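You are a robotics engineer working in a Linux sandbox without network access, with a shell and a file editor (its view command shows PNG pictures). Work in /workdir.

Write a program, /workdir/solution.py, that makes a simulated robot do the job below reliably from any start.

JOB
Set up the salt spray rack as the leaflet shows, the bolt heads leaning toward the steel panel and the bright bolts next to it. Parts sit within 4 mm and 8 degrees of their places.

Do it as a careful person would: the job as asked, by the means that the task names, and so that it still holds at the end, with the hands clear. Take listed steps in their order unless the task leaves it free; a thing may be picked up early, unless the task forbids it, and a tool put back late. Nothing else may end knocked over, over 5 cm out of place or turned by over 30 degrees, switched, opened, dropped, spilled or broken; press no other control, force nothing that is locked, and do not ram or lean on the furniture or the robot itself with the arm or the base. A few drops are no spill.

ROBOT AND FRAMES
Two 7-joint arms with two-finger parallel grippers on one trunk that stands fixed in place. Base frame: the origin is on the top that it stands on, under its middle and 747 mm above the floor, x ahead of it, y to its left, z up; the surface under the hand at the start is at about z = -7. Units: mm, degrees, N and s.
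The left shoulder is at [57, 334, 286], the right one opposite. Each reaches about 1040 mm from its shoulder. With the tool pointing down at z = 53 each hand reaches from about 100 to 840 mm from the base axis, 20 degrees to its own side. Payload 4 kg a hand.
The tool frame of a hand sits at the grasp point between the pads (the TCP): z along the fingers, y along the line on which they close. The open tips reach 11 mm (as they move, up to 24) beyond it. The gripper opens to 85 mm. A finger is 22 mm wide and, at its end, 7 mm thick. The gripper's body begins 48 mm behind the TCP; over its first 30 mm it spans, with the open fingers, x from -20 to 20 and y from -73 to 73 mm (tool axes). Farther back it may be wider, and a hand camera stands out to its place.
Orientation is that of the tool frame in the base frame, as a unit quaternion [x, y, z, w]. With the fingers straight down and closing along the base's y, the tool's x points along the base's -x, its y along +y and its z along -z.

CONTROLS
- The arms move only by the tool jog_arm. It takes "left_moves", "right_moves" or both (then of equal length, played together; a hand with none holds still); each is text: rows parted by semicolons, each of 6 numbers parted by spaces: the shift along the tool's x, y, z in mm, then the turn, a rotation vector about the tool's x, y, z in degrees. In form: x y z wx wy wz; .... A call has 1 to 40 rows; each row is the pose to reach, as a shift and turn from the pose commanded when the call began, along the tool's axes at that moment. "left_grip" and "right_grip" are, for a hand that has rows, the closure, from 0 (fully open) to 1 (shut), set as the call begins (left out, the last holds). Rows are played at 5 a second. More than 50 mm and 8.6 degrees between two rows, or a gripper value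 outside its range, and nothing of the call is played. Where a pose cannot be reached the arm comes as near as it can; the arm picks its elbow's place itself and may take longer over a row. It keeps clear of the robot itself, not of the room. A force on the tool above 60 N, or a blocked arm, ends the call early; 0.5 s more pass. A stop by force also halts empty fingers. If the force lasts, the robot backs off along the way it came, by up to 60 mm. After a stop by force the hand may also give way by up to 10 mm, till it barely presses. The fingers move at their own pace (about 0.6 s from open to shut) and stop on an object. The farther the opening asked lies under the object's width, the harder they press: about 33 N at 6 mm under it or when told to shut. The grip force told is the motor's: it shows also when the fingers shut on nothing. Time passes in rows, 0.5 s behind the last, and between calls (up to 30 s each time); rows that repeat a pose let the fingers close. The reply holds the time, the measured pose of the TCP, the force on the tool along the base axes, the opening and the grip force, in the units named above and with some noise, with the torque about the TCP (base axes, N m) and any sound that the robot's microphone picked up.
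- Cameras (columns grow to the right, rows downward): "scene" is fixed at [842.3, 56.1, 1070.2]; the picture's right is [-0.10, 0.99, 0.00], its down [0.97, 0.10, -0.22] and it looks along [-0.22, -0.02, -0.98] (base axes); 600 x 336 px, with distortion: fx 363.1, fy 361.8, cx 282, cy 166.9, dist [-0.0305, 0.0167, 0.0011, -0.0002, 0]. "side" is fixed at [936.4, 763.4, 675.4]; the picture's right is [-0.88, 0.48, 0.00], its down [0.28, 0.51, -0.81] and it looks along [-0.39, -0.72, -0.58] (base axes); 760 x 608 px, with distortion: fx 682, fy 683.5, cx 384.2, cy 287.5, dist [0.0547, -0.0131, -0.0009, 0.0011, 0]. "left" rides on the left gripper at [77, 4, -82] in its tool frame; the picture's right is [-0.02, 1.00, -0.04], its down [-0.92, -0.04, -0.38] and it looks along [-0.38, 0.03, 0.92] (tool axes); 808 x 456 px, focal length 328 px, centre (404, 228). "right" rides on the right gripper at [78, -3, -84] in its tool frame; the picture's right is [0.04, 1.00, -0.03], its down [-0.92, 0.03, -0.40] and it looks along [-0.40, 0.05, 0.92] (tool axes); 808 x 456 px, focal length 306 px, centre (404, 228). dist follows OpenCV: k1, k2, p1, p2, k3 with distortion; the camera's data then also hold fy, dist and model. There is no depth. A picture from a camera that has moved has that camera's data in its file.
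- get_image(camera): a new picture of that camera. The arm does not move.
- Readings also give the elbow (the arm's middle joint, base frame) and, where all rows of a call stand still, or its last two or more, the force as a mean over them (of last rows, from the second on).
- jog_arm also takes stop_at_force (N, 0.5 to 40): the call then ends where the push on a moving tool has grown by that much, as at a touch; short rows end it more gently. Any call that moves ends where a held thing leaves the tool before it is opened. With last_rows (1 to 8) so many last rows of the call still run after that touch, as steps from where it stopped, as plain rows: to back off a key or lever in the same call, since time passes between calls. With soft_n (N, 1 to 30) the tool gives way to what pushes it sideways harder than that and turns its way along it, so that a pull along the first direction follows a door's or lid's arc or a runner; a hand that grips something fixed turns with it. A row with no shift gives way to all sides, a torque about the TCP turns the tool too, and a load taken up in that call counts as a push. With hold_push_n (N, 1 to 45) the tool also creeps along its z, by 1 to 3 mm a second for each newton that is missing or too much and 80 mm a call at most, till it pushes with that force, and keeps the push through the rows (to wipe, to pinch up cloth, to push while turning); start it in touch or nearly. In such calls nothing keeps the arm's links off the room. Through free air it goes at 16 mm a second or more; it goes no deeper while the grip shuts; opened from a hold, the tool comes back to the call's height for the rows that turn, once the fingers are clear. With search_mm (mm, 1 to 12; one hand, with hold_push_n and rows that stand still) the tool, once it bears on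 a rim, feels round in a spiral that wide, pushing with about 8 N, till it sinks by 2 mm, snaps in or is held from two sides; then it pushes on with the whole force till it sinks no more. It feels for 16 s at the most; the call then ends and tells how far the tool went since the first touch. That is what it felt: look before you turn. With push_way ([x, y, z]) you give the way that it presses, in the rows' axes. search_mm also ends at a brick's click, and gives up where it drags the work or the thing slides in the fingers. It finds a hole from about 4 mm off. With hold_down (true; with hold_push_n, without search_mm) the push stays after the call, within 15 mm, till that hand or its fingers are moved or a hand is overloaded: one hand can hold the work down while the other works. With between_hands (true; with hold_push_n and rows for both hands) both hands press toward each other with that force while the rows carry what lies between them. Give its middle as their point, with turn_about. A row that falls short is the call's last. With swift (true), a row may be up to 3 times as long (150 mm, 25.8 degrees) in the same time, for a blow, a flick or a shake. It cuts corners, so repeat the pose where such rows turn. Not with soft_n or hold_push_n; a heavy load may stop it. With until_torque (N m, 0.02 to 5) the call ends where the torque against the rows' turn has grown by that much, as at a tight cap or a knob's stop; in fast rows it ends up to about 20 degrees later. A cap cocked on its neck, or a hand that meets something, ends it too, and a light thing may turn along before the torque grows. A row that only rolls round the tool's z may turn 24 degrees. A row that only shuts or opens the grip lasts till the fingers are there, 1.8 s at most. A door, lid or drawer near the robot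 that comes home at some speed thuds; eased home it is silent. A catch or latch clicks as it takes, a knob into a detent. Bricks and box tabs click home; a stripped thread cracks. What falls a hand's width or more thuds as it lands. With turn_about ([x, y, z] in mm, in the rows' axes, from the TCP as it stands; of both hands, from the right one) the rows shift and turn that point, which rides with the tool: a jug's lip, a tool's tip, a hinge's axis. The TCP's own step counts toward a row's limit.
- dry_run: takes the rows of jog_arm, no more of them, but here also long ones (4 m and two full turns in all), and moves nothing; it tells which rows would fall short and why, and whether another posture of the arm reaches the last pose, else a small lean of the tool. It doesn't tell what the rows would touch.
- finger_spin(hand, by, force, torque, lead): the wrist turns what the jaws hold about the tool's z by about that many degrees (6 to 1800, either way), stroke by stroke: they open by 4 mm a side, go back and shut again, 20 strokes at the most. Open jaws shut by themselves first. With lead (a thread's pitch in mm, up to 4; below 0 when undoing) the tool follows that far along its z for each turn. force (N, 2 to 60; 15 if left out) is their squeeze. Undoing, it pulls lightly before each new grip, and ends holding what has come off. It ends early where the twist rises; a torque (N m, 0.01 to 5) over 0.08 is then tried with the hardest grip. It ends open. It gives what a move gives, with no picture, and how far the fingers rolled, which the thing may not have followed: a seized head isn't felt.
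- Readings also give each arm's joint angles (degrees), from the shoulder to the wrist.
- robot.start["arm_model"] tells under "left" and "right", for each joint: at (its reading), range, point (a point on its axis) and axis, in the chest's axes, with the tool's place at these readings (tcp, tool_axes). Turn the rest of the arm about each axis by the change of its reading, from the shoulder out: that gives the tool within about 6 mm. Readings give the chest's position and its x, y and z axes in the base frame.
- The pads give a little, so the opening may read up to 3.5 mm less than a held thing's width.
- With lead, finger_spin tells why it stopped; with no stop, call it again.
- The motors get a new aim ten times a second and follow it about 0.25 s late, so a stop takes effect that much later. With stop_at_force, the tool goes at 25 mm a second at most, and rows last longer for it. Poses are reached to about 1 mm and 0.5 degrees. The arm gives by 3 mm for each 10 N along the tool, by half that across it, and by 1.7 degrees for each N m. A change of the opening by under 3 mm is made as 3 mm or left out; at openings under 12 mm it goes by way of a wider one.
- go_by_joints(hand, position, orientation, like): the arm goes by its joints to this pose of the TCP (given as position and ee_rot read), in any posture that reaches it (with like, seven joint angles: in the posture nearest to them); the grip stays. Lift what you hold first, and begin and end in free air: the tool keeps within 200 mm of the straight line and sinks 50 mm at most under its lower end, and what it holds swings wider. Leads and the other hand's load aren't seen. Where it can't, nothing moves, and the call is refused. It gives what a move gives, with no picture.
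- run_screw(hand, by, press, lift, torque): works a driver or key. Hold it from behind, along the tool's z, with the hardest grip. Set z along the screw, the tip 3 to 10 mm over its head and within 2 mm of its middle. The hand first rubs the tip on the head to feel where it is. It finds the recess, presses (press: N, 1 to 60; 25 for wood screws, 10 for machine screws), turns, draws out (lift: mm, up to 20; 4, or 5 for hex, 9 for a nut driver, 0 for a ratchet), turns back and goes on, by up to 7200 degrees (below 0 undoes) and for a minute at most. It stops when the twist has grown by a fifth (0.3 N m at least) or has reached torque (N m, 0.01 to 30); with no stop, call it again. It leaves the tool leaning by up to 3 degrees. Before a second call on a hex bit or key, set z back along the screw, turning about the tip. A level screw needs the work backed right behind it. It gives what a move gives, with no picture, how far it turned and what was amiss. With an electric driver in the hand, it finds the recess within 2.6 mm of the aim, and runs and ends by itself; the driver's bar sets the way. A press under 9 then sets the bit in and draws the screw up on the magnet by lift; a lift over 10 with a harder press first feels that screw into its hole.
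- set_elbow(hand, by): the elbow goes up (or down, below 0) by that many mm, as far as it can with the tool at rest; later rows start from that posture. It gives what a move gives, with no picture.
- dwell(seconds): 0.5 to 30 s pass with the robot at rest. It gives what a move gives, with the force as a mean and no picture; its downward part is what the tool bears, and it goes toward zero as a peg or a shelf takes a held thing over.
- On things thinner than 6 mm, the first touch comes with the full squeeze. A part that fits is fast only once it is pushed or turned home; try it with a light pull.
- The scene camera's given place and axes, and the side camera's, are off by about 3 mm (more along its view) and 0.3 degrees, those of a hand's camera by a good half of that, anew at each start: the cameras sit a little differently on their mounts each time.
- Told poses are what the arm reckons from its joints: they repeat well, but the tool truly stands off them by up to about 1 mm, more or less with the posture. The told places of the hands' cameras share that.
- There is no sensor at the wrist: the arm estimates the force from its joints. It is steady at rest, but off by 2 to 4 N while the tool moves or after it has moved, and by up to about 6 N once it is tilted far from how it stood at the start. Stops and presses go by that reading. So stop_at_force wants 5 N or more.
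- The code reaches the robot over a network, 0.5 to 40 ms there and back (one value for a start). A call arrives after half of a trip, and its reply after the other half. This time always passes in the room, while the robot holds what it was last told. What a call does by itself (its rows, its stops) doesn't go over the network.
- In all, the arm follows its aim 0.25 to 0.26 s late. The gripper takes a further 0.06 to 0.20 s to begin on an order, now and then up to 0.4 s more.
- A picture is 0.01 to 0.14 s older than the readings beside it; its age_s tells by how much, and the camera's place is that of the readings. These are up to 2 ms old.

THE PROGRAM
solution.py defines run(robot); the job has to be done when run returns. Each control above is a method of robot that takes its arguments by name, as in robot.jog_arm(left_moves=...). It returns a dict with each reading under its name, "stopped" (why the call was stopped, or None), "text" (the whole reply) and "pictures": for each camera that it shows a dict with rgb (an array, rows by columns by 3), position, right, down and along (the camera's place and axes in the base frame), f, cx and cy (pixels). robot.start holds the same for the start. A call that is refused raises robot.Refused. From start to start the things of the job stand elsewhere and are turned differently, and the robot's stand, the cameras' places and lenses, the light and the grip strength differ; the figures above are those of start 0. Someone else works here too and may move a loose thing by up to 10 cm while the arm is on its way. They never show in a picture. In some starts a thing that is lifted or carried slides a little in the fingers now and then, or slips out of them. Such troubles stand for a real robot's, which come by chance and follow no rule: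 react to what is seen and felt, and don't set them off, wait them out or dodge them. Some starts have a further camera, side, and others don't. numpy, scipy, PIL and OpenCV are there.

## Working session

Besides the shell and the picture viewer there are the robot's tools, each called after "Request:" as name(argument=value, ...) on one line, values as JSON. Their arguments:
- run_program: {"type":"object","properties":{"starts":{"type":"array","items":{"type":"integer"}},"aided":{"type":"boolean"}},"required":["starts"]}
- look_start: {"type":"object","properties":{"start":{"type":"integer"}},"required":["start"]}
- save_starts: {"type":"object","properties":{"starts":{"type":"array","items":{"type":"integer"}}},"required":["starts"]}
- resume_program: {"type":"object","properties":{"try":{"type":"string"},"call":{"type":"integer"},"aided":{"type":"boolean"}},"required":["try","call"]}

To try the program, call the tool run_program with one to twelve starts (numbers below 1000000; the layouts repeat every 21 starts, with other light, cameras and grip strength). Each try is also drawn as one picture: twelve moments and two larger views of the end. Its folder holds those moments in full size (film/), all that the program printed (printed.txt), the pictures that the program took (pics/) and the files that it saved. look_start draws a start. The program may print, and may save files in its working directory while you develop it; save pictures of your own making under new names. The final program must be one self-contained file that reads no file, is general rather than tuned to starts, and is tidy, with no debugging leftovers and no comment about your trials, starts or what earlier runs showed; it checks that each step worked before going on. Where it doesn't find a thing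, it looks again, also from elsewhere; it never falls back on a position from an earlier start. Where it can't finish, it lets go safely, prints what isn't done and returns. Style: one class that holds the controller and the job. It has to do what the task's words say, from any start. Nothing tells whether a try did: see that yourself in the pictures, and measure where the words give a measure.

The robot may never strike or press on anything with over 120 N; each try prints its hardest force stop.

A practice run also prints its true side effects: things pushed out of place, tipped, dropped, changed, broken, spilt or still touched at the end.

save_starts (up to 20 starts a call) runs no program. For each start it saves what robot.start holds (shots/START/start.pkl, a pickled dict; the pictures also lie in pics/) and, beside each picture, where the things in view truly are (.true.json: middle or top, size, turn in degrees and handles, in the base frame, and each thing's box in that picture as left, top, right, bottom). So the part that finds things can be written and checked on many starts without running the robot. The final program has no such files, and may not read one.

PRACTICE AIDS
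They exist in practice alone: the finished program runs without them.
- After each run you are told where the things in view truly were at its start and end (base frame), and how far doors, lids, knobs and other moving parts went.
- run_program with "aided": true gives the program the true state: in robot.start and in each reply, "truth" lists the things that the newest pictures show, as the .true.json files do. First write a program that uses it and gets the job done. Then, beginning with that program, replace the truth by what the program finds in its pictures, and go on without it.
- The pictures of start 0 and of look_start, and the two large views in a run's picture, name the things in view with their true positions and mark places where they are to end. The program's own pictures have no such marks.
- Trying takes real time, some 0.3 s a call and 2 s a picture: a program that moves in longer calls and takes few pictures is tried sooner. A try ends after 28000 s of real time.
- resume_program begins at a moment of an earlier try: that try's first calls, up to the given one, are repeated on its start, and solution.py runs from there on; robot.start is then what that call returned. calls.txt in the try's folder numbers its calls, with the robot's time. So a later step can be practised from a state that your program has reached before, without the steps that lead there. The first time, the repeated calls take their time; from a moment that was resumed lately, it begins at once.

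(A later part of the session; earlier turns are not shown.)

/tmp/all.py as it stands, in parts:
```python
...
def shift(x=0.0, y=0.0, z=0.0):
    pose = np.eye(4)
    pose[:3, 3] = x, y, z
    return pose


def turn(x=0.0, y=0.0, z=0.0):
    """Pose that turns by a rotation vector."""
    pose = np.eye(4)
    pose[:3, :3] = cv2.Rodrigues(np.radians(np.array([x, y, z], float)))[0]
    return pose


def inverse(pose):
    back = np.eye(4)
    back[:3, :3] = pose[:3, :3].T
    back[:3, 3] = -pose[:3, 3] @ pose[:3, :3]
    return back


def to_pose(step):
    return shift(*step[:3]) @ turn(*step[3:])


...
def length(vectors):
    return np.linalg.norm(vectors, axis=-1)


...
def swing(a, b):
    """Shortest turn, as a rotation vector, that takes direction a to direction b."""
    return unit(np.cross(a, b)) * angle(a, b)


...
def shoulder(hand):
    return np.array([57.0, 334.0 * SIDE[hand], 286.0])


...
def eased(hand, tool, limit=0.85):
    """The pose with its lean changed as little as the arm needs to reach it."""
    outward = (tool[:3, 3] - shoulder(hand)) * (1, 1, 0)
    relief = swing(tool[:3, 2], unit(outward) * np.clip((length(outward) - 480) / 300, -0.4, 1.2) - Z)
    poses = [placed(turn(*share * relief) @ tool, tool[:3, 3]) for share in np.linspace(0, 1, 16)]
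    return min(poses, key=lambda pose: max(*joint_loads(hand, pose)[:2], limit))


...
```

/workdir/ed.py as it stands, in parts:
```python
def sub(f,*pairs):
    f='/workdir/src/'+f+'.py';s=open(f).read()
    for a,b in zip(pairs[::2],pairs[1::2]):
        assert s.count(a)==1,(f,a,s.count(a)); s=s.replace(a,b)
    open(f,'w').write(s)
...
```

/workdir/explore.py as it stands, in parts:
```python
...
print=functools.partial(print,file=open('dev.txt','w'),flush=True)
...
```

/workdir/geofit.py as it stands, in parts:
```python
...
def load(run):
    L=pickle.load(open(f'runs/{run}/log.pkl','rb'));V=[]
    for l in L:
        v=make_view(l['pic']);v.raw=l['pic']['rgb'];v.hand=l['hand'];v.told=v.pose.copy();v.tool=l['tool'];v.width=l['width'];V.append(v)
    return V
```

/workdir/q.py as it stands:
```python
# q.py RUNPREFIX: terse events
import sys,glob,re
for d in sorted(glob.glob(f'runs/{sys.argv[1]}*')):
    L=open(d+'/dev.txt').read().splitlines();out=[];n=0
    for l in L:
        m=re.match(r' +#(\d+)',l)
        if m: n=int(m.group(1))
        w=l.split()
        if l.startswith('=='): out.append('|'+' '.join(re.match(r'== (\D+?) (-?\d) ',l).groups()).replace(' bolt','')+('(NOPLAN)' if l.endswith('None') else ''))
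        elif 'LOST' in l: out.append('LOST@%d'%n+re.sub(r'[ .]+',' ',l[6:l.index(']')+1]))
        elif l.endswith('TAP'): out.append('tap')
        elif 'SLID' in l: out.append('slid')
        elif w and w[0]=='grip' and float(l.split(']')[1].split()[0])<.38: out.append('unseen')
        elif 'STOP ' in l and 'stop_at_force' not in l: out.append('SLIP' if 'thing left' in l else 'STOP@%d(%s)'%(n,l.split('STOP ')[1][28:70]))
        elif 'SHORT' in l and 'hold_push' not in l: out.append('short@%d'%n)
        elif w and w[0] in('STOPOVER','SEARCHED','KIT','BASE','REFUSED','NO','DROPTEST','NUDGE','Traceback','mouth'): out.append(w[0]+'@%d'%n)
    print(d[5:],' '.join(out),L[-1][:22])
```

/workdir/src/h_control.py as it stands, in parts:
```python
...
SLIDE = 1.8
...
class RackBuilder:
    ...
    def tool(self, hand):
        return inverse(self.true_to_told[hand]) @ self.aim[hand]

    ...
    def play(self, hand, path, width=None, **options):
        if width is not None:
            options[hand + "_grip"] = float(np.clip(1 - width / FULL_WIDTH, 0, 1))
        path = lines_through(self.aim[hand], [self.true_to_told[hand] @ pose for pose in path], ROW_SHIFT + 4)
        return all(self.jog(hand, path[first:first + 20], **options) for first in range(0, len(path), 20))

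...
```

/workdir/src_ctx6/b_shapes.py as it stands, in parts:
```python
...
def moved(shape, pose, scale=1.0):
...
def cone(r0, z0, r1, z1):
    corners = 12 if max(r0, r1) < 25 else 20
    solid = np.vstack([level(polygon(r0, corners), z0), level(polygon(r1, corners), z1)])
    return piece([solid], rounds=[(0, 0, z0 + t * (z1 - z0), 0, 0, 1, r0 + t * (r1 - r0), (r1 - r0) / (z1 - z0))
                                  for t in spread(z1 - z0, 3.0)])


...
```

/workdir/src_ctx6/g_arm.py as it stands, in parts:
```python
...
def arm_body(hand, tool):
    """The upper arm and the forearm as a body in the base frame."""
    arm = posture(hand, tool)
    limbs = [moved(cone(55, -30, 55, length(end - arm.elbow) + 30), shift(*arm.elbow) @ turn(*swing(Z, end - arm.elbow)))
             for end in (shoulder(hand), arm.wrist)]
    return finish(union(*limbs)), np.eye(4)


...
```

```bash
cd /workdir && sed -n 1490,1937p solution.py
```

```text
        best = None
        for cost, pose in sorted(((effort(hand, pose @ grasp.tool), pose) for pose in poses), key=lambda way: way[0]):
            if cost >= (best.cost if best else np.inf):
                break
            for play in grasp.plays:
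                short, gap = 0.0, finger_room(hand, pose @ grasp.tool, grasp.width, play, bodies)
                while gap < 1.2 and short + 1.5 - gap <= drop:
                    short += 1.5 - gap
                    tool = shift(*short * way_out(pose)) @ pose @ grasp.tool
                    gap = finger_room(hand, tool, grasp.width, play, bodies)
                total = cost + (1 - gap / 8) ** 2 + short / 20 + (grasp.plays[0] - play) / 6
                if gap > 0.3 and (not best or total < best.cost):
                    best = Record(cost=total, hand=hand, grasp=grasp, pose=pose, short=short, play=play)
                if not -4 < gap < 1.2:
                    break
        return best

    def ways(self, part, pose, like=None, drop=0.0, ignored=(), twins=None):
        """How the hands can hold a part at a pose: any grasp that works, or one answer for each of some ways."""
        bodies, poses = self.bodies(without=[part, *ignored]), [pose @ twin for twin in twins or part.kind.twins]
        if like is not None:
            return [self.best_way(way.hand, way.grasp, poses, bodies, drop) for way in like]
        ways = [self.best_way(hand, grasp, poses, bodies, drop) for grasp in part.kind.grasps for hand in HANDS]
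        return [way for way in ways if way]

    def pair(self, part, takes, puts):
        """The plan with the least strain and the most room, and not one that has failed."""
        def cost(take, put):
            failures = sum(hand == take.hand and grasp is take.grasp for hand, grasp in part.failures)
            # The hand that the panel faces should stay free: only that one can see how the panel is held.
            blind = (part.kind.name == "panel") * max(SIDE[take.hand] * self.kit[1, 0], 0)
            return take.grasp.cost + take.cost + put.cost + 1.5 * failures + 5 * blind

        plans = [Record(take=take, put=put, cost=cost(take, put)) for take, put in zip(takes, puts) if take and put]
        return min(plans, key=lambda plan: plan.cost, default=None)

    def plan_direct(self, part, takes, goal):
        """A plan straight to a goal; a plate or the panel isn't turned back to front unless that is much easier."""
        plan = self.pair(part, takes, self.ways(part, goal, takes, part.kind.drop))
        if plan and part.kind.name in ("plate", "panel"):
            plan.cost += 1.5
            for twin in part.kind.twins:
                takes = self.ways(part, part.pose, twins=[twin])
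                unturned = self.pair(part, takes, self.ways(part, goal, takes, part.kind.drop, twins=[twin]))
                plan = unturned if unturned and unturned.cost < plan.cost else plan
        return plan

    def spare_poses(self, part):
        """Free holders, and poses on free places of the mat (for a plate, of the base too), to set a part down in."""
        kind, things = part.kind, self.bodies(without=[part])[1:]
        poses = [self.kit @ home for home in kind.homes + kind.perches
                 if distances(apply(self.kit @ home, kind.shape.skin), things[2:], 8).min() >= 8]
        grid = np.array([(x, y, floor_level(x, y) * (kind.name == "plate"))
                         for x, y in product(range(-40, 201, 10), range(-370, 371, 10))]) * self.scale
        for lay in (resting(kind, lay) for lay in kind.lays):
            # Over the base the points are raised, so that it doesn't count as an obstacle.
            points = grid[:, None] * (1, 1, 1.6) + apply(lay, kind.shape.skin[::2])
            free = distances(apply(self.kit, points.reshape(-1, 3)), things, 40).reshape(len(grid), -1).min(axis=1)
            free *= np.ptp(floor_level(*points.T[:2] / self.scale), axis=0) == 0
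            while free.max() >= 8:
                poses.append(self.kit @ shift(*grid[free.argmax()]) @ lay)
                free *= length(grid - grid[free.argmax()]) > 110
        return poses

    def plan_stopover(self, part, takes, goal=None):
        """A plan that sets a part down elsewhere, if possible so that it can go on from there to a goal."""
        puts, best = self.ways(part, goal, drop=part.kind.drop) if goal is not None else [], None
        for pose in self.spare_poses(part):
            elsewhere = self.load or min(apart(part.kind, pose @ twin, part.pose) for twin in part.kind.twins) > 20
            plan = elsewhere and self.pair(part, takes, self.ways(part, pose, takes, 1 if pose[2, 2] > 0.99 else 7))
            if plan and (not best or plan.cost < best.cost):
                onward = self.pair(part, self.ways(part, pose, puts), puts)
                plan.cost += onward.cost if onward else 20 + 20 * (length((pose - part.pose)[:2, 3]) < 150)
                best = plan if not best or plan.cost < best.cost else best
        return best

    def blocker(self, part):
        """The loose part that is most in the way of taking this one, if there is such a part."""
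        loose = [other for other in self.parts if other is not part and other.kind.lays and not other.seat]
        takes = self.ways(part, part.pose, ignored=loose)
        if not (loose and takes):
            return None
        way = min(takes, key=lambda take: take.cost + take.grasp.cost)
        gaps = [finger_room(way.hand, way.pose @ way.grasp.tool, way.grasp.width, way.play,
                            [(other.kind.shape, other.pose)]) for other in loose]
        return loose[np.argmin(gaps)] if min(gaps) < 1 else None

    def choose(self, parts, goal):
        """A part and a plan: straight to the goal, else by way of another place, else clearing the way first."""
        space = apply(goal, parts[0].kind.shape.skin)
        parts = [part for part in parts if distances(space, [(part.kind.shape, part.pose)], 9).min() < 5] or parts
        parts.sort(key=lambda part: (self.floor_under(part.pose) < BASE_LEVEL,
                                     length((part.pose - goal)[:2, 3]) + 200 * len(part.failures)))
        options = []
        for part in parts:
            takes = self.ways(part, part.pose)
            plan = self.plan_direct(part, takes, goal)
            if plan:
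                return part, plan
            options.append((part, takes, goal))
        options += [(other, self.ways(other, other.pose), None) for other in map(self.blocker, parts) if other]
        for part, takes, target in options:
            plan = takes and self.plan_stopover(part, takes, target)
            if plan:
                return part, plan
        return None, None

    def plan_shove(self, part):
        """A hand and the ends of a stroke with which its shut fingers push a part toward free room."""
        bodies, points = self.bodies(without=[part]), apply(part.pose, part.kind.shape.skin)
        middle, chance = apply(part.pose, part.kind.middle), np.random.default_rng(sum(self.setbacks.values()))
        spots = np.array([(x, y, z) for x, y, _ in [middle, *chance.choice(points, 5)]
                          for z in (points[:, 2].max() - 6, middle[2] - 2)])
        strokes = []
        for bearing in range(0, 360, 10):
            axes = turn(z=bearing)[:3, :3]
            gaps = np.array([distances(points + axes @ (way, 0, 2), bodies[1:], 30) for way in (0, 10, 20, SHOVE)])
            gain = gaps[-1].mean() + 3 * min(gaps.min(), 0) + chance.uniform(0, 2)
            gain += distances(points + axes @ (SHOVE, 0, 50), bodies[1:], 30).mean()
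            gain += 10 * (self.floor_under(shift(*middle + 70 * axes[:, 0])) >= 0)
            for spot, hand, yaw in product(spots, HANDS, range(0, 360, 90)):
                along, across, up = ((points - spot) @ axes).T
                struck = along[(np.abs(across) < 7) & (up > 2)]
                if len(struck):
                    ends = [eased(hand, tool_pose(spot + axes @ (struck.min() + way, 0, 0), np.zeros(3), bearing + yaw),
                                  0.7) @ shift(z=-fingertip(0)) for way in (-16, SHOVE - 9)]
                    strokes.append((gain - length(spot - middle) / 15 - strain(hand, ends[0]), hand, *ends))
        for _, hand, start, end in sorted(strokes, key=lambda stroke: -stroke[0]):
            if (room(hand, line(shift(z=60) @ start, start, 20), 0, self.bodies(), 2) > 1
                    and room(hand, line(start, end, 8), 0, bodies, 2) > 1):
                return Record(hand=hand, start=start, end=end)
        return None

    # ------------------------------------------------------------ taking and setting down

    def shove(self, part):
        """Pushes a part that can't be gripped where it lies, to be found anew; false if there is no room for that."""
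        stroke = self.plan_shove(part)
        if stroke and self.travel(stroke.hand, shift(z=50) @ stroke.start, 0):
            if self.move(stroke.hand, stroke.start, 6, stop_at_force=TOUCH):
                self.move(stroke.hand, stroke.end, 4, stop_at_force=TOUCH)
            self.move(stroke.hand, eased(stroke.hand, shift(z=80) @ self.tool(stroke.hand)), 15)
        self.lose(part)
        return stroke is not None

    def approach(self, part, way):
        """Looks at a part from two sides on the way in and puts the open fingers round it."""
        hand, grasp, views = way.hand, way.grasp, []
        width, above = grasp.width + way.play, eased(hand, part.pose @ grasp.tool @ shift(z=-LOOK_BACK))
        besides = [pose for pose in (above @ shift(y=50), above @ shift(y=-50))
                   if strain(hand, pose) < np.inf and room(hand, [pose], width, self.bodies(), 15) >= 15]
        if not self.travel(hand, max(besides, key=lambda pose: pose[2, 3], default=above), width):
            return False
        for backs in ((LOOK_BACK, LOOK_CLOSE, LOOK_CLOSE), (LOOK_CLOSE - 5,)):
            views.append(self.look(hand))
            if not self.follow(part, views):
                self.lose(part)
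                return False
            if not self.play(hand, [eased(hand, part.pose @ grasp.tool @ shift(z=-back), 1) for back in backs]):
                return False
        return self.move(hand, part.pose @ grasp.tool, 5, stop_at_force=TOUCH + 2)

    def unwedged(self, part):
        """The part's pose, but in line with the slot if it leans in one: there it would jam when pulled."""
        home = self.kit @ part.kind.homes[0] if part.kind.name == "panel" else part.pose
        local = inverse(home) @ part.pose
        if length(local[:3, 3]) > 6 or angle(local[:3, 2], Z) > 8:
            return part.pose
        return home @ shift(0, *local[1:3, 3]) @ turn(z=180 * (local[0, 0] < 0))

    def pick(self, part, way):
        """Grips a part and draws it out of wherever it stands."""
        hand, grasp = way.hand, way.grasp
        part.pose = way.pose
        if not self.approach(part, way):
            self.move(hand, self.tool(hand) @ shift(z=-LOOK_CLOSE), 12)
            return False
        off = to_step(inverse(self.reading(hand)) @ self.true_to_told[hand] @ part.pose @ grasp.tool)
        self.set_opening(hand, grasp.width - 10)
        grip = to_pose(off * (1, 0, 1, 0, 1, 0)) @ inverse(grasp.tool)
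        self.load = Record(hand=hand, part=part, grip=grip, width=self.opening(hand), eyes=[hand], unseen=0)
        if abs(self.load.width - grasp.width) > 5:
            self.release(way)
            self.lose(part)
            return False
        free = self.unwedged(part) @ inverse(part.pose) @ self.tool(hand)
        out = way_out(free @ grip)
        self.play(hand, [shift(*rise * out) @ free for rise in (0, 0.5, 2, 5, 9, 14, 20, 28, 28)])
        if self.still_holding():
            self.draw_from_under_bars()
        return self.still_holding()

    def draw_from_under_bars(self):
        """Moves the held part sideways till no seated bar is over it."""
        hand, points = self.load.hand, apply(self.held_pose(), self.load.part.kind.shape.skin)
        column = np.vstack([points + rise * Z for rise in range(0, 60, 8)])
        bars = [(part.kind.shape, part.pose) for (name, _), part in self.seated().items() if name == "bar"]
        if distances(column, bars, 3).min() < 3:
            way = self.kit[:3, 0] * np.sign((self.tool(hand) - bars[0][1])[:3, 3] @ self.kit[:3, 0])
            far = max(range(0, 220, 10), key=lambda far: distances(column + far * way, bars, 6).min())
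            self.move(hand, eased(hand, shift(*far * way) @ self.tool(hand), 1), 8, stop_at_force=TOUCH)

    def release(self, way):
        self.set_opening(way.hand, way.grasp.width + way.play)
        self.load = None
        self.play(way.hand, [eased(way.hand, self.tool(way.hand) @ shift(z=-back), 1) for back in (8, 18, 30, 45, 60, 60)])

    def held_pose(self):
        return inverse(self.true_to_told[self.load.hand]) @ self.reading(self.load.hand) @ self.load.grip

    def still_holding(self):
        """Whether the fingers still feel the part; one that has slipped out counts as lost."""
        load = self.load
        if load and self.opening(load.hand) < max(load.width - 6.5, 0.8):
            load.part.pose = self.held_pose()
            self.lose(load.part)
            self.load = None
        return self.load is not None

    def check_grip(self):
        """Measures how the part sits in the fingers and gives how far it has slid.

        If it isn't seen, that is infinity at first; after that the last known grip and touch have to do.
        """
        load, kind = self.load, self.load.part.kind
        views = [self.look(hand) for hand in load.eyes]
        tool, pads = views[0].carrier, shift(z=fingertip(load.width) - 8)
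        views = [without_background(view, self.bodies(), (kind.shape, tool @ load.grip)) for view in views]
        others = self.bodies() + [(gripper(round(load.width)).fingers, tool)]
        found = fit_held(kind, tool @ load.grip, tool @ pads, views, others)
        if found.match < FAIR_MATCH:
            load.unseen += 1
            return np.inf if load.unseen < 3 else 0
        # A small difference is more likely the picture's error than the fingers'.
        load.grip = pads @ to_pose(found.step * (1 if found.slid > SLIDE else 0.3 * len(views))) @ inverse(pads) @ load.grip
        return found.slid

    def call_watcher(self):
        """Brings the free hand's camera to see the held part from another side; true if it has just come."""
        load, watcher = self.load, OTHER[self.load.hand]
        if watcher in load.eyes:
            return False
        side = self.kit[:3, 0] + 0.6 * Z if load.part.kind.name == "panel" else Z + SIDE[watcher] * Y
        if self.go_to_see(self.held_pose()[:3, 3], hands=[watcher], side=side):
            load.eyes.append(watcher)
        else:
            self.park(watcher)
        return watcher in load.eyes

    def as_held(self, way):
        """A way with the grasp as the part now sits in the fingers."""
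        return altered(way, grasp=altered(way.grasp, tool=inverse(self.load.grip)))

    def adapt(self, way):
        """Fits a way to a part that has slid in the fingers; false if the hand would no longer have room."""
        kind, grasp = self.load.part.kind, self.as_held(way).grasp
        for twins in (UPRIGHT, kind.twins):
            better = self.best_way(way.hand, grasp, [way.pose @ twin for twin in twins], self.bodies(), kind.drop)
            if better:
                vars(way).update(vars(better))
                return True
        return False

    def over(self, way, height):
        return eased(way.hand, shift(*height * way_out(way.pose)) @ way.pose @ inverse(self.load.grip), 1.05)

    def line_up(self, way, entry, watched):
        """Brings the held part just over a place and makes sure how it sits in the fingers."""
        gap = 25
        for count in range(7):
            step = to_step(inverse(self.tool(way.hand)) @ self.over(way, entry + gap))
            if length(step[:3]) > 35 or length(step[3:]) > 12:
                gap, self.load.eyes = 25, [way.hand]
                there = self.travel(way.hand, self.over(way, entry + gap))
            else:
                there = self.move(way.hand, self.over(way, entry + gap), 15, stop_at_force=TOUCH + 4)
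            if not (self.still_holding() and there):
                return False
            slid = 0 if watched else self.check_grip()
            if (watched or slid > SLIDE) and (self.call_watcher() or watched):
                slid += self.check_grip()
            if slid > SLIDE and not self.adapt(way):
                return False
            if slid <= max(SLIDE, count) and gap < 25:
                return True
            gap = 25 if slid > 8 else 7
        return False

    def lower(self, way, entry):
        """Carries the held part over a place and lowers it in by sight and touch; true once it is there."""
        hand, kind = way.hand, self.load.part.kind

        def height():
            return (self.held_pose() - way.pose)[:3, 3] @ way_out(way.pose)

        def is_down():
            return height() < max(way.short + 2.5, min(kind.drop, entry / 2))

        for attempt in range(4):
            if not (self.still_holding() and self.line_up(way, entry, attempt or kind.name == "panel")):
                return False
            pace = max((entry + 5 - way.short) / 18, 2)
            for aside in (shift(*tap * way.pose[:3, 1]) for tap in kind.taps):
                self.move(hand, aside @ self.over(way, entry + 5))
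                self.move(hand, aside @ self.over(way, way.short), pace, stop_at_force=TOUCH)
                if not self.still_holding() or is_down():
                    break
            if self.still_holding() and attempt and not is_down() and height() < entry + 3:
                push = (-way_out(way.pose) @ self.tool(hand)[:3, :3]).tolist()
                self.play(hand, [self.tool(hand)] * 2, hold_push_n=10, search_mm=2 + attempt, push_way=push)
            if self.still_holding() and is_down():
                self.check_grip()
                off = apart(kind, self.held_pose(), shift(*height() * way_out(way.pose)) @ way.pose)
                if is_down() and off < max(8, entry / 2):
                    return True
            if self.still_holding():
                self.move(hand, shift(*max(entry + 10 - height(), 25) * way_out(way.pose)) @ self.tool(hand), 6)
        return False

    def set_down_anywhere(self, take):
        """Puts the held part on a spare place, or at worst back where it came from; gives the way taken."""
        part, out = self.load.part, way_out(take.pose)
        plan = self.plan_stopover(part, [self.as_held(take)])
        if plan:
            self.errand.append(plan.put)
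            if self.lower(plan.put, 20):
                return plan.put
        if self.still_holding():
            self.travel(take.hand, shift(*60 * out) @ take.pose @ take.grasp.tool)
        if self.still_holding():
            height = apply(self.held_pose(), part.kind.shape.corners)[:, 2].min() - self.kit[2, 3]
            self.move(take.hand, shift(*-height * out) @ self.tool(take.hand), 5, stop_at_force=TOUCH)
        return take

    def transfer(self, part, plan):
        """Moves a part as planned and looks where it has come to rest."""
        part.failures.append((plan.take.hand, plan.take.grasp))
        self.errand, way = [plan.take, plan.put], plan.put
        if not self.pick(part, plan.take):
            return
        entry = part.kind.entry if self.seat_at(part.kind, way.pose) else 20
        if not self.lower(way, entry) and self.still_holding():
            way = self.set_down_anywhere(plan.take)
        if self.still_holding():
            there = length((self.held_pose() - way.pose)[:3, 3]) < max(part.kind.drop, way.short) + 6
            part.pose, eyes = way.pose if there else self.held_pose(), self.load.eyes
            self.release(way)
            seen = self.follow(part, [self.look(hand) for hand in eyes])
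            if not seen or (self.seat_at(part.kind, way.pose) and not self.claim_seat(part)):
                self.lose(part)

    # ------------------------------------------------------------ the job

    def seated(self):
        return {part.seat: part for part in self.parts if part.seat}

    def undone(self):
        return [(name, place) for name in STEPS for place in STEPS[name] if (name, place) not in self.seated()]

    def open_seats(self):
        """The empty seats of the leaflet's first unfinished step."""
        undone = self.undone()
        return [seat for seat in undone if seat[0] == undone[0][0]]

    def seat_pose(self, name, place):
        """Where a part belongs; place counts along the kit's y, for bars along its x."""
        if name.endswith("bolt"):
            bar = self.seated()["bar", 1 if name == "bright bolt" else -1]
            return bar.pose @ turn(y=SLOPE) @ shift(0, 48 * place * self.scale, -38 * self.scale) @ turn(z=90)
        if name == "funnel":
            tube = self.seated()["tube", place]
            return placed(self.kit, apply(tube.pose, 84.2 * self.scale * Z))
        return self.on_base({"plate": shift(0, 85 * place, 4), "bar": shift(30 * place, 0, 82.8),
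                             "panel": PANEL_CLIP @ shift(z=8.5), "tube": shift(0, 127 * place, 4)}[name])

    def seat_at(self, kind, pose):
        """The open seat that a part at a pose fills, if any."""
        for seat, twin in product(self.open_seats(), kind.twins):
            if seat[0] == kind.name:
                error = inverse(self.seat_pose(*seat)) @ pose @ twin
                if (length(apply(error, kind.top) - kind.top) < 4 and angle(error[:3, 2], Z) < 7.5
                        and angle(error[:3, 0], X) < 32):
                    return seat
        return None

    def claim_seat(self, part):
        """Notes that a part is seated, if it is; the seat then leaves it only a little play."""
        seat = self.seat_at(part.kind, part.pose)
        if seat:
            exact = self.seat_pose(*seat)
            part.seat, part.pose = seat, exact @ shift(*0.7 * np.clip((inverse(exact) @ part.pose)[:2, 3], -1, 1))
        return seat

    def advance(self):
        """Does the next thing toward the first empty seat."""
        name, place = self.open_seats()[0]
        loose = [part for part in self.parts if part.kind.name == name and not part.seat]
        for part in loose:
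            if name == "tube" and not part.mouth_known and abs(part.pose[2, 2]) < 0.7:
                return self.find_mouth(part)
        part, plan = self.choose(loose, self.seat_pose(name, place)) if loose else (None, None)
        if plan:
            self.transfer(part, plan)
        elif self.missing(name):
            self.search_bench(name)
            self.setbacks[name, place] += 5 * self.missing(name)
        elif not self.shove(loose[0]):
            self.setbacks[name, place] += 2

    def inspect(self):
        """Looks over the finished rack from the panel's side and from behind."""
        sides = [sign * self.kit[:3, 0] + 2 * Z for sign in (1, -1)]
        self.review([view for side in sides for view in self.views_of(self.spot(20, 0, 90), 1, side=side)])
        self.search(self.last_seen)

    def work(self):
        """Fills the seats in the leaflet's order till all are filled or one keeps failing."""
        while self.undone() and self.setbacks[self.undone()[0]] < MAX_SETBACKS and self.knocks < MAX_KNOCKS:
            self.setbacks[self.undone()[0]] += 1
            self.advance()
            if self.last_seen:
                self.search(self.last_seen * 2)
            if not self.undone():
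                self.inspect()

    def survey(self):
        """Finds the kit and what lies on the bench; true if the kit is there."""
        views = self.find_kit()
        if views:
            self.kinds, keep_out, self.keep_out = part_kinds(self.scale), self.keep_out, []
            self.find_parts(views)
            if self.missing("leaflet"):
                self.keep_out = keep_out
        return bool(views)

    def build(self):
        if self.survey():
            if any(map(self.missing, STEPS)):
                self.search_bench()
            self.work()
        for hand in HANDS:
            self.park(hand)
        if self.undone():
            print("Not in the rack:", ", ".join(name for name, _ in self.undone()))


def run(robot):
    RackBuilder(robot).build()
```

```bash
cd /workdir && cp -r src src_ctx7 && python3 - <<'E'
from ed import *
sub('g_arm', '''    limbs = [moved(cone(55, -30, 55, length(end - arm.elbow) + 30), shift(*arm.elbow) @ turn(*swing(Z, end - arm.elbow)))
             for end in (shoulder(hand), arm.wrist)]''',
'''    limbs = [moved(cone(55, -30, 55, length(limb) + 30), shift(*arm.elbow) @ turn(*swing(Z, limb)))
             for limb in (shoulder(hand) - arm.elbow, arm.wrist - arm.elbow)]''')
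sub('i_handle', '''        self.load = None
        self.play(way.hand, [eased(way.hand, self.tool(way.hand) @ shift(z=-back), 1) for back in (8, 18, 30, 45, 60, 60)])''',
'''        self.load, tool = None, self.tool(way.hand)
        self.play(way.hand, [eased(way.hand, tool @ shift(z=-back), 1) for back in (8, 18, 30, 45, 60, 60)])''',
'''        load.grip = pads @ to_pose(found.step * (1 if found.slid > SLIDE else 0.3 * len(views))) @ inverse(pads) @ load.grip''',
'''        trust = 1 if found.slid > SLIDE else 0.3 * len(views)
        load.grip = pads @ to_pose(trust * found.step) @ inverse(pads) @ load.grip''')
E
tail -c 200 src/b_shapes.py | cat -A | tail -5; head -c 200 src/c_parts.py | cat -A | head -5; cat build.py; cat src/z_dev.py
```

```text
xis] + limit)]$
            outside = (local[index] @ shape.planes[k][:, :3].T + shape.planes[k][:, 3]).max(axis=1)$
            nearest[index] = np.minimum(nearest[index], outside)$
    return nearest$
$
$
$
# ---------------------------------------------------------------- the kit, at its nominal size$
# Kit frame: origin on the mat between the slots, x toward the panel's holder, y along the bars.$
$
import sys,glob,re
# build.py [final | tail.py]
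src=''.join(open(f).read() for f in sorted(glob.glob('/workdir/src/[a-y]_*.py')))
if sys.argv[1:]==['final']:
    src=''.join(l for l in src.splitlines(True) if '#dev' not in l)
else:
    src=src.replace('def run(robot):','def main(robot):')+open('/workdir/src/z_dev.py').read()+''.join(open(f).read() for f in sys.argv[1:])
compile(src,'solution.py','exec');open('/workdir/solution.py','w').write(src);print(len(src.splitlines()),'lines')


import pickle, time, traceback
np.set_printoptions(suppress=True, precision=2, linewidth=220)
_out = open('dev.txt', 'w') if not globals().get('REPLAY') else None
def log(*a):
    print(*[round(float(x), 3) if isinstance(x, (float, np.floating)) else x for x in a], file=_out, flush=True)
def logmove(s, hand, rows, miss, options):
    st = s.state; arm = posture(hand, s.reading(hand))
    way = unit(arm.wrist - shoulder(hand)); up = unit(Z - way * way[2]); e = np.array(st[hand + '_elbow']) - shoulder(hand)
    sw = SIDE[hand] * np.degrees(np.arctan2(e @ np.cross(up, way), e @ up))
    q = st[hand + '_joint angles']
    log('      #%d %s n%d' % (s.robot.count, hand[0], len(rows)), 'd', rows[-1][:3].round(1), 'miss', miss.round(1), 'F', st[hand + '_ft_force'], 'w', st[hand + '_grip_width'],
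        'j6 %d/%d j7 %d/%d sw %d sp %d' % (q[5], arm.bend, q[6], arm.roll, sw, arm.span), {k: v for k, v in options.items() if 'moves' not in k and 'grip' not in k and k != 'push_way'} or '',
        'STOP ' + str(st['stopped']) if st['stopped'] else '', 'SHORT' if not st['stopped'] and (length(miss[:3]) > 4 or length(miss[3:]) > 2) else '', s.robot.extra or '')
_views = []
def logview(s, view, found):
    log('      look', view.camera[0], view.number, found.step[:3].round(1), found.hits, found.counts)
    _views.append(dict(number=view.number, camera=view.camera, pose=view.pose, carrier=view.carrier, clear=cv2.imencode('.png', view.clear)[1], grey=view.grey, kit=s.kit, base=s.base_on_kit, scale=s.scale,
        parts=[(p.kind.name, p.pose, p.seat) for p in s.parts if not (s.load and s.load.part is p)], load=s.load and (s.load.part.kind.name, s.held_pose())))
def checkpoint(s):
    if not globals().get('REPLAY'): pickle.dump({k: v for k, v in vars(s).items() if k not in ('robot', 'state')}, open('state%d.pkl' % s.robot.count, 'wb'))
class Tape:
    def __init__(s, robot):
        s.r = robot; s.start = robot.start; s.Refused = robot.Refused; s.count = 0; s.extra = None; s.tape = [('start', {}, s.strip(robot.start))]; s.spent = 0
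    def strip(s, o):
        o = dict(o); o['pictures'] = {c: {k: v for k, v in p.items() if k != 'rgb'} for c, p in o.get('pictures', {}).items()}; return o
    def __getattr__(s, name):
        def call(**k):
            t = time.time(); s.count += 1
            try: o = getattr(s.r, name)(**k)
            except s.Refused as e:
                log('REFUSED', name, e); s.tape.append((name, k, None)); raise
            s.spent += time.time() - t
            s.extra = {a: b for a, b in o.items() if a not in s.start and 'allow' not in a and a != 'truth'}
            s.tape.append((name, k, s.strip(o))); return o
        return call
def run(robot):
    tape = Tape(robot); t = time.time()
    try: main(tape)
    except Exception:
        log(traceback.format_exc()); print(traceback.format_exc()[-600:])
    finally:
        log('calls', tape.count, 'real', time.time() - t, 'in robot', tape.spent)
        pickle.dump(tape.tape, open('tape.pkl', 'wb')); pickle.dump(_views, open('views.pkl', 'wb'))
```

```bash
cd /workdir && python3 - <<'E'
s=open('src/b_shapes.py').read().rstrip('\n')+'\n'
open('src/b_shapes.py','w').write(s)
E
python3 build.py final && awk 'length>120 {print FILENAME": "FNR": "$0}' solution.py; python3 -c "
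s=open('/workdir/solution.py').read(); print(s.count('\n\n\n\n'))"; python3 build.py; df -h /workdir | tail -1; du -sh runs
```

```text
1937 lines
0
2009 lines
/dev/vda        252G  8.9G   73G  11% /
5.1G	runs
```

Request:
run_program(starts=[102,89,90,95,104,84])

```text
start 102: the program ran to its end; ended at 678 s after 387 calls; force stops 0; side effects: none; picture: runs/022_start102/film.png
truly, at the start (base frame, mm): notched side plate middle [416.0, -121.0, 52.0], turned 92.0 degrees; sloping specimen bar middle [645.0, -12.0, 11.0], turned -101.0 degrees; bright specimen bolt middle [550.0, -263.0, 32.0], turned 1.0 degrees; bright specimen bolt middle [592.0, 515.0, 32.0], turned 93.0 degrees; bright specimen bolt middle [603.0, -190.0, 32.0], turned -28.0 degrees; fog measuring tube middle [451.0, -176.0, 55.0], turned 60.0 degrees; fog funnel middle [362.0, -275.0, 58.0], turned -69.0 degrees; notched side plate middle [399.0, 305.0, 52.0], turned 92.0 degrees; sloping specimen bar middle [571.0, 213.0, 23.0], turned 92.0 degrees; black specimen bolt middle [570.0, 350.0, 32.0], turned -114.0 degrees; black specimen bolt middle [653.0, 410.0, 5.0], turned 86.0 degrees; black specimen bolt middle [568.0, -219.0, 35.0], turned -108.0 degrees; fog measuring tube middle [516.0, 498.0, 55.0], turned 93.0 degrees; fog funnel middle [332.0, 415.0, 58.0], turned -111.0 degrees; steel reference panel middle [499.0, 299.0, 49.0], turned 92.0 degrees; spray rack base middle [431.0, 93.0, 26.0], turned 92.0 degrees
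truly, at the end (base frame, mm): notched side plate middle [416.0, 8.0, 53.0], turned 92.0 degrees; sloping specimen bar middle [442.0, 94.0, 88.0], turned 92.0 degrees; bright specimen bolt middle [438.0, 94.0, 77.0], turned 34.0 degrees; bright specimen bolt middle [440.0, 46.0, 77.0], turned 92.0 degrees; bright specimen bolt middle [436.0, 141.0, 77.0], turned 34.0 degrees; fog measuring tube middle [418.0, -33.0, 59.0], turned -138.0 degrees; fog funnel middle [418.0, -33.0, 145.0], turned -77.0 degrees; notched side plate middle [409.0, 177.0, 53.0], turned 92.0 degrees; sloping specimen bar middle [382.0, 92.0, 88.0], turned 92.0 degrees; black specimen bolt middle [377.0, 139.0, 77.0], turned -31.0 degrees; black specimen bolt middle [381.0, 44.0, 77.0], turned 38.0 degrees; black specimen bolt middle [379.0, 92.0, 77.0], turned -30.0 degrees; fog measuring tube middle [408.0, 218.0, 59.0], turned 94.0 degrees; fog funnel middle [407.0, 218.0, 145.0], turned 179.0 degrees; steel reference panel middle [489.0, 96.0, 67.0], turned 92.0 degrees; orange cloth middle [228.0, 655.0, 15.0], its own corners [[137.0, 571.0, 18.0], [180.0, 664.0, 1.0], [319.0, 691.0, -1.0], [200.0, 613.0, 39.0]], 23% lying open

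start 89: the program ran to its end; ended at 621 s after 365 calls; force stops 0; side effects: none; picture: runs/022_start89/film.png
truly, at the start (base frame, mm): notched side plate middle [605.0, -234.0, 44.0], turned 136.0 degrees; sloping specimen bar middle [649.0, -53.0, 15.0], turned 136.0 degrees; bright specimen bolt middle [277.0, 207.0, 24.0], turned -57.0 degrees; bright specimen bolt middle [775.0, -201.0, 27.0], turned -17.0 degrees; bright specimen bolt middle [390.0, 252.0, 24.0], turned 150.0 degrees; fog measuring tube middle [735.0, -214.0, 47.0], turned 178.0 degrees; fog funnel middle [696.0, -284.0, 49.0], turned 47.0 degrees; notched side plate middle [311.0, 49.0, 44.0], turned 136.0 degrees; sloping specimen bar middle [492.0, 99.0, 15.0], turned 136.0 degrees; black specimen bolt middle [743.0, -135.0, 24.0], turned -76.0 degrees; black specimen bolt middle [804.0, -229.0, 27.0], turned -25.0 degrees; black specimen bolt middle [290.0, 332.0, 17.0], turned -163.0 degrees; fog measuring tube middle [145.0, 200.0, 39.0], turned -136.0 degrees; fog funnel middle [223.0, 141.0, 53.0], turned -100.0 degrees; steel reference panel middle [385.0, 111.0, 41.0], turned 136.0 degrees; salt spray rack leaflet middle [315.0, -282.0, 124.0], turned 131.0 degrees
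truly, at the end (base frame, mm): notched side plate middle [520.0, -145.0, 45.0], turned 136.0 degrees; sloping specimen bar middle [482.0, -69.0, 78.0], turned 136.0 degrees; bright specimen bolt middle [447.0, -40.0, 67.0], turned -166.0 degrees; bright specimen bolt middle [480.0, -72.0, 67.0], turned 82.0 degrees; bright specimen bolt middle [512.0, -103.0, 67.0], turned -167.0 degrees; fog measuring tube middle [548.0, -173.0, 50.0], turned 72.0 degrees; fog funnel middle [548.0, -173.0, 133.0], turned 49.0 degrees; notched side plate middle [403.0, -33.0, 45.0], turned 136.0 degrees; sloping specimen bar middle [442.0, -109.0, 78.0], turned 136.0 degrees; black specimen bolt middle [407.0, -80.0, 67.0], turned -99.0 degrees; black specimen bolt middle [440.0, -111.0, 67.0], turned 13.0 degrees; black specimen bolt middle [473.0, -143.0, 67.0], turned -169.0 degrees; fog measuring tube middle [375.0, -6.0, 50.0], turned -176.0 degrees; fog funnel middle [374.0, -6.0, 133.0], turned -165.0 degrees; steel reference panel middle [513.0, -36.0, 58.0], turned 136.0 degrees; salt spray rack leaflet middle [315.0, -282.0, 124.0], turned 131.0 degrees

start 90: the program ran to its end; ended at 553 s after 324 calls; force stops 0; side effects: none; picture: runs/022_start90/film.png
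truly, at the start (base frame, mm): notched side plate middle [432.0, -112.0, 45.0], turned 93.0 degrees; sloping specimen bar middle [588.0, -15.0, 15.0], turned -94.0 degrees; bright specimen bolt middle [535.0, 510.0, 24.0], turned 15.0 degrees; bright specimen bolt middle [586.0, -207.0, 27.0], turned -163.0 degrees; bright specimen bolt middle [584.0, -166.0, 27.0], turned -25.0 degrees; fog measuring tube middle [525.0, -96.0, 48.0], turned -141.0 degrees; fog funnel middle [390.0, -245.0, 51.0], turned -49.0 degrees; notched side plate middle [406.0, 313.0, 45.0], turned 93.0 degrees; sloping specimen bar middle [580.0, 224.0, 15.0], turned 93.0 degrees; black specimen bolt middle [551.0, 384.0, 27.0], turned -47.0 degrees; black specimen bolt middle [512.0, 386.0, 24.0], turned -24.0 degrees; black specimen bolt middle [534.0, -236.0, 24.0], turned 159.0 degrees; fog measuring tube middle [596.0, 466.0, 48.0], turned 156.0 degrees; fog funnel middle [434.0, 502.0, 51.0], turned 77.0 degrees; steel reference panel middle [507.0, 309.0, 42.0], turned 93.0 degrees; spray rack base middle [443.0, 102.0, 18.0], turned 93.0 degrees
truly, at the end (base frame, mm): notched side plate middle [429.0, 17.0, 46.0], turned 93.0 degrees; sloping specimen bar middle [454.0, 102.0, 80.0], turned 93.0 degrees; bright specimen bolt middle [453.0, 54.0, 69.0], turned 35.0 degrees; bright specimen bolt middle [450.0, 102.0, 69.0], turned -87.0 degrees; bright specimen bolt middle [448.0, 149.0, 69.0], turned 35.0 degrees; fog measuring tube middle [432.0, -25.0, 52.0], turned -140.0 degrees; fog funnel middle [432.0, -25.0, 138.0], turned -36.0 degrees; notched side plate middle [419.0, 184.0, 46.0], turned 93.0 degrees; sloping specimen bar middle [395.0, 99.0, 80.0], turned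 93.0 degrees; black specimen bolt middle [392.0, 99.0, 69.0], turned 35.0 degrees; black specimen bolt middle [389.0, 146.0, 69.0], turned 35.0 degrees; black specimen bolt middle [394.0, 51.0, 69.0], turned -146.0 degrees; fog measuring tube middle [416.0, 226.0, 52.0], turned 161.0 degrees; fog funnel middle [416.0, 226.0, 138.0], turned 31.0 degrees; steel reference panel middle [501.0, 106.0, 60.0], turned 93.0 degrees; orange cloth middle [229.0, 659.0, 7.0], its own corners [[139.0, 574.0, 11.0], [180.0, 667.0, -7.0], [319.0, 696.0, -9.0], [201.0, 617.0, 32.0]], 23% lying open

start 95: the program ran to its end; ended at 1078 s after 628 calls; force stops 0; side effects: none; picture: runs/022_start95/film.png
truly, at the start (base frame, mm): notched side plate middle [461.0, -147.0, 48.0], turned 85.0 degrees; sloping specimen bar middle [673.0, -53.0, 11.0], turned -139.0 degrees; bright specimen bolt middle [671.0, 402.0, 29.0], turned 98.0 degrees; bright specimen bolt middle [701.0, 416.0, 29.0], turned -147.0 degrees; bright specimen bolt middle [596.0, -218.0, 31.0], turned 107.0 degrees; fog measuring tube middle [555.0, -182.0, 51.0], turned 148.0 degrees; fog funnel middle [384.0, -307.0, 54.0], turned 145.0 degrees; notched side plate middle [496.0, 256.0, 48.0], turned 85.0 degrees; sloping specimen bar middle [647.0, 148.0, 20.0], turned 85.0 degrees; black specimen bolt middle [642.0, 302.0, 31.0], turned 82.0 degrees; black specimen bolt middle [593.0, -258.0, 31.0], turned 170.0 degrees; black specimen bolt middle [561.0, -299.0, 29.0], turned 152.0 degrees; fog measuring tube middle [568.0, 434.0, 51.0], turned 149.0 degrees; fog funnel middle [474.0, 396.0, 54.0], turned 156.0 degrees; steel reference panel middle [590.0, 238.0, 45.0],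 turned 85.0 degrees; spray rack base middle [501.0, 52.0, 23.0], turned 85.0 degrees
truly, at the end (base frame, mm): notched side plate middle [476.0, -26.0, 49.0], turned 85.0 degrees; sloping specimen bar middle [511.0, 52.0, 82.0], turned 85.0 degrees; bright specimen bolt middle [508.0, 52.0, 71.0], turned 81.0 degrees; bright specimen bolt middle [504.0, 7.0, 71.0], turned -39.0 degrees; bright specimen bolt middle [512.0, 97.0, 71.0], turned 29.0 degrees; fog measuring tube middle [473.0, -65.0, 55.0], turned -63.0 degrees; fog funnel middle [472.0, -65.0, 137.0], turned 137.0 degrees; notched side plate middle [490.0, 134.0, 49.0], turned 85.0 degrees; sloping specimen bar middle [455.0, 56.0, 82.0], turned 85.0 degrees; black specimen bolt middle [456.0, 102.0, 71.0], turned 142.0 degrees; black specimen bolt middle [452.0, 57.0, 71.0], turned -95.0 degrees; black specimen bolt middle [448.0, 12.0, 71.0], turned -152.0 degrees; fog measuring tube middle [494.0, 173.0, 55.0], turned 139.0 degrees; fog funnel middle [494.0, 173.0, 137.0], turned 110.0 degrees; steel reference panel middle [556.0, 48.0, 62.0], turned 85.0 degrees; orange cloth middle [368.0, 636.0, 14.0], its own corners [[267.0, 564.0, 17.0], [321.0, 650.0, 0.0], [462.0, 659.0, -3.0], [335.0, 597.0, 38.0]], 23% lying open

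start 104: the program ran to its end; ended at 696 s after 408 calls; force stops 0; side effects: none; picture: runs/022_start104/film.png
truly, at the start (base frame, mm): notched side plate middle [573.0, -191.0, 49.0], turned 133.0 degrees; sloping specimen bar middle [661.0, 56.0, 8.0], turned -21.0 degrees; bright specimen bolt middle [780.0, -194.0, 31.0], turned -44.0 degrees; bright specimen bolt middle [719.0, -67.0, 28.0], turned 118.0 degrees; bright specimen bolt middle [318.0, 292.0, 31.0], turned 28.0 degrees; fog measuring tube middle [650.0, -149.0, 52.0], turned -48.0 degrees; fog funnel middle [637.0, -321.0, 55.0], turned -31.0 degrees; notched side plate middle [282.0, 116.0, 49.0], turned 133.0 degrees; sloping specimen bar middle [471.0, 160.0, 19.0], turned 133.0 degrees; black specimen bolt middle [404.0, 320.0, 21.0], turned 134.0 degrees; black specimen bolt middle [751.0, -164.0, 31.0], turned -100.0 degrees; black specimen bolt middle [273.0, 378.0, 28.0], turned 52.0 degrees; fog measuring tube middle [334.0, 348.0, 52.0], turned 90.0 degrees; fog funnel middle [99.0, 219.0, 28.0], turned 87.0 degrees; steel reference panel middle [361.0, 177.0, 46.0], turned 133.0 degrees; salt spray rack leaflet middle [242.0, -206.0, 127.0], turned 128.0 degrees
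truly, at the end (base frame, mm): notched side plate middle [489.0, -95.0, 50.0], turned 134.0 degrees; sloping specimen bar middle [453.0, -14.0, 84.0], turned 133.0 degrees; bright specimen bolt middle [483.0, -51.0, 73.0], turned -46.0 degrees; bright specimen bolt middle [451.0, -16.0, 73.0], turned 133.0 degrees; bright specimen bolt middle [418.0, 18.0, 73.0], turned 9.0 degrees; fog measuring tube middle [518.0, -125.0, 56.0], turned -51.0 degrees; fog funnel middle [518.0, -125.0, 141.0], turned -21.0 degrees; notched side plate middle [374.0, 27.0, 50.0], turned 133.0 degrees; sloping specimen bar middle [411.0, -55.0, 84.0], turned 133.0 degrees; black specimen bolt middle [376.0, -22.0, 73.0], turned -170.0 degrees; black specimen bolt middle [408.0, -57.0, 73.0], turned -45.0 degrees; black specimen bolt middle [441.0, -91.0, 73.0], turned 133.0 degrees; fog measuring tube middle [346.0, 57.0, 56.0], turned 76.0 degrees; fog funnel middle [346.0, 57.0, 141.0], turned 53.0 degrees; steel reference panel middle [487.0, 19.0, 64.0], turned 133.0 degrees; salt spray rack leaflet middle [242.0, -208.0, 127.0], turned 127.0 degrees

start 84: the program ran to its end; ended at 590 s after 333 calls; force stops 0; side effects: none; picture: runs/022_start84/film.png
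truly, at the start (base frame, mm): notched side plate middle [463.0, -125.0, 45.0], turned 88.0 degrees; sloping specimen bar middle [612.0, -42.0, 17.0], turned -88.0 degrees; bright specimen bolt middle [598.0, -266.0, 28.0], turned 88.0 degrees; bright specimen bolt middle [679.0, 358.0, 25.0], turned 25.0 degrees; bright specimen bolt middle [616.0, 330.0, 28.0], turned 157.0 degrees; fog measuring tube middle [555.0, -146.0, 47.0], turned -85.0 degrees; fog funnel middle [406.0, -262.0, 50.0], turned 164.0 degrees; notched side plate middle [475.0, 276.0, 45.0], turned 88.0 degrees; sloping specimen bar middle [630.0, 178.0, 17.0], turned 88.0 degrees; black specimen bolt middle [601.0, -187.0, 28.0], turned -80.0 degrees; black specimen bolt middle [580.0, -239.0, 25.0], turned -98.0 degrees; black specimen bolt middle [577.0, 439.0, 25.0], turned 133.0 degrees; fog measuring tube middle [474.0, 326.0, 47.0], turned -116.0 degrees; fog funnel middle [363.0, 392.0, 21.0], turned 118.0 degrees; steel reference panel middle [568.0, 264.0, 42.0], turned 88.0 degrees; salt spray rack leaflet middle [224.0, 78.0, 126.0], turned 82.0 degrees
truly, at the end (base frame, mm): notched side plate middle [471.0, -4.0, 46.0], turned 88.0 degrees; sloping specimen bar middle [446.0, 76.0, 78.0], turned 88.0 degrees; bright specimen bolt middle [497.0, 30.0, 68.0], turned 88.0 degrees; bright specimen bolt middle [498.0, 75.0, 68.0], turned 87.0 degrees; bright specimen bolt middle [500.0, 119.0, 68.0], turned -149.0 degrees; fog measuring tube middle [470.0, -43.0, 51.0], turned 88.0 degrees; fog funnel middle [470.0, -44.0, 132.0], turned -171.0 degrees; notched side plate middle [476.0, 154.0, 46.0], turned 88.0 degrees; sloping specimen bar middle [501.0, 74.0, 78.0], turned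 88.0 degrees; black specimen bolt middle [443.0, 76.0, 68.0], turned -34.0 degrees; black specimen bolt middle [442.0, 31.0, 68.0], turned -34.0 degrees; black specimen bolt middle [445.0, 121.0, 68.0], turned -149.0 degrees; fog measuring tube middle [477.0, 194.0, 51.0], turned -153.0 degrees; fog funnel middle [478.0, 194.0, 132.0], turned 175.0 degrees; steel reference panel middle [546.0, 74.0, 59.0], turned 88.0 degrees; orange cloth middle [324.0, 649.0, 11.0], its own corners [[228.0, 572.0, 14.0], [277.0, 661.0, -3.0], [417.0, 678.0, -6.0], [293.0, 609.0, 35.0]], 23% lying open
```

```bash
cd /workdir; python3 q.py 022 | cut -c1-220 | head -120; cat runs/022_*/printed.txt
```

```text
022_start102 |plate 1 |plate -1 |bar -1 |bar 1 slid |black 1 |black 0 STOPOVER@144 |black -1 |black -1 |bright 1 LOST@192 bright bolt [ 179 -290 26 ] |bright 1 |bright 0 |bright -1 slid slid |panel 0 slid |tube 1 |tube -
022_start104 |plate 1 |plate -1 |bar -1 |bar 1 |black 1 slid |black 0 slid |black -1 slid slid slid slid |bright 1 |bright 0 LOST@210 bright bolt [ 187 -222 26 ] |bright 0 slid slid |bright -1 slid slid slid |panel 0 sli
022_start84 |plate 1 |plate -1 |bar -1 |bar 1 |black 1 |black 0 |black -1 |bright 1 |bright 0 |bright -1 |panel 0 slid |tube 1 |tube -1 |funnel 1 slid slid BASE@301 KIT@301 BASE@301 KIT@301 slid |funnel -1 KIT@313 KIT@32
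022_start89 |plate 1 |plate -1 |bar -1 slid |bar 1 |black 1 slid |black 0 |black -1 slid |bright 1 |bright 0 slid slid |bright -1 |panel 0 tap tap |tube 1 |tube -1 |funnel 1 |funnel -1 slid calls 365 real 1006.56
022_start90 |plate 1 |plate -1 |bar -1 |bar 1 |black 1 |black 0 |black -1 |bright 1 |bright 0 slid slid |bright -1 |panel 0 |tube 1 |tube -1 |funnel 1 |funnel -1 calls 324 real 847.997
022_start95 |plate 1 |plate -1 short@48 short@50 short@51 short@52 |plate -1 short@55 short@57 short@58 short@59 |plate -1 |bar -1 |bar 1 |black 1 |black 0 |black -1 |bright 1 slid |bright 0 short@214 short@216 short@217
```

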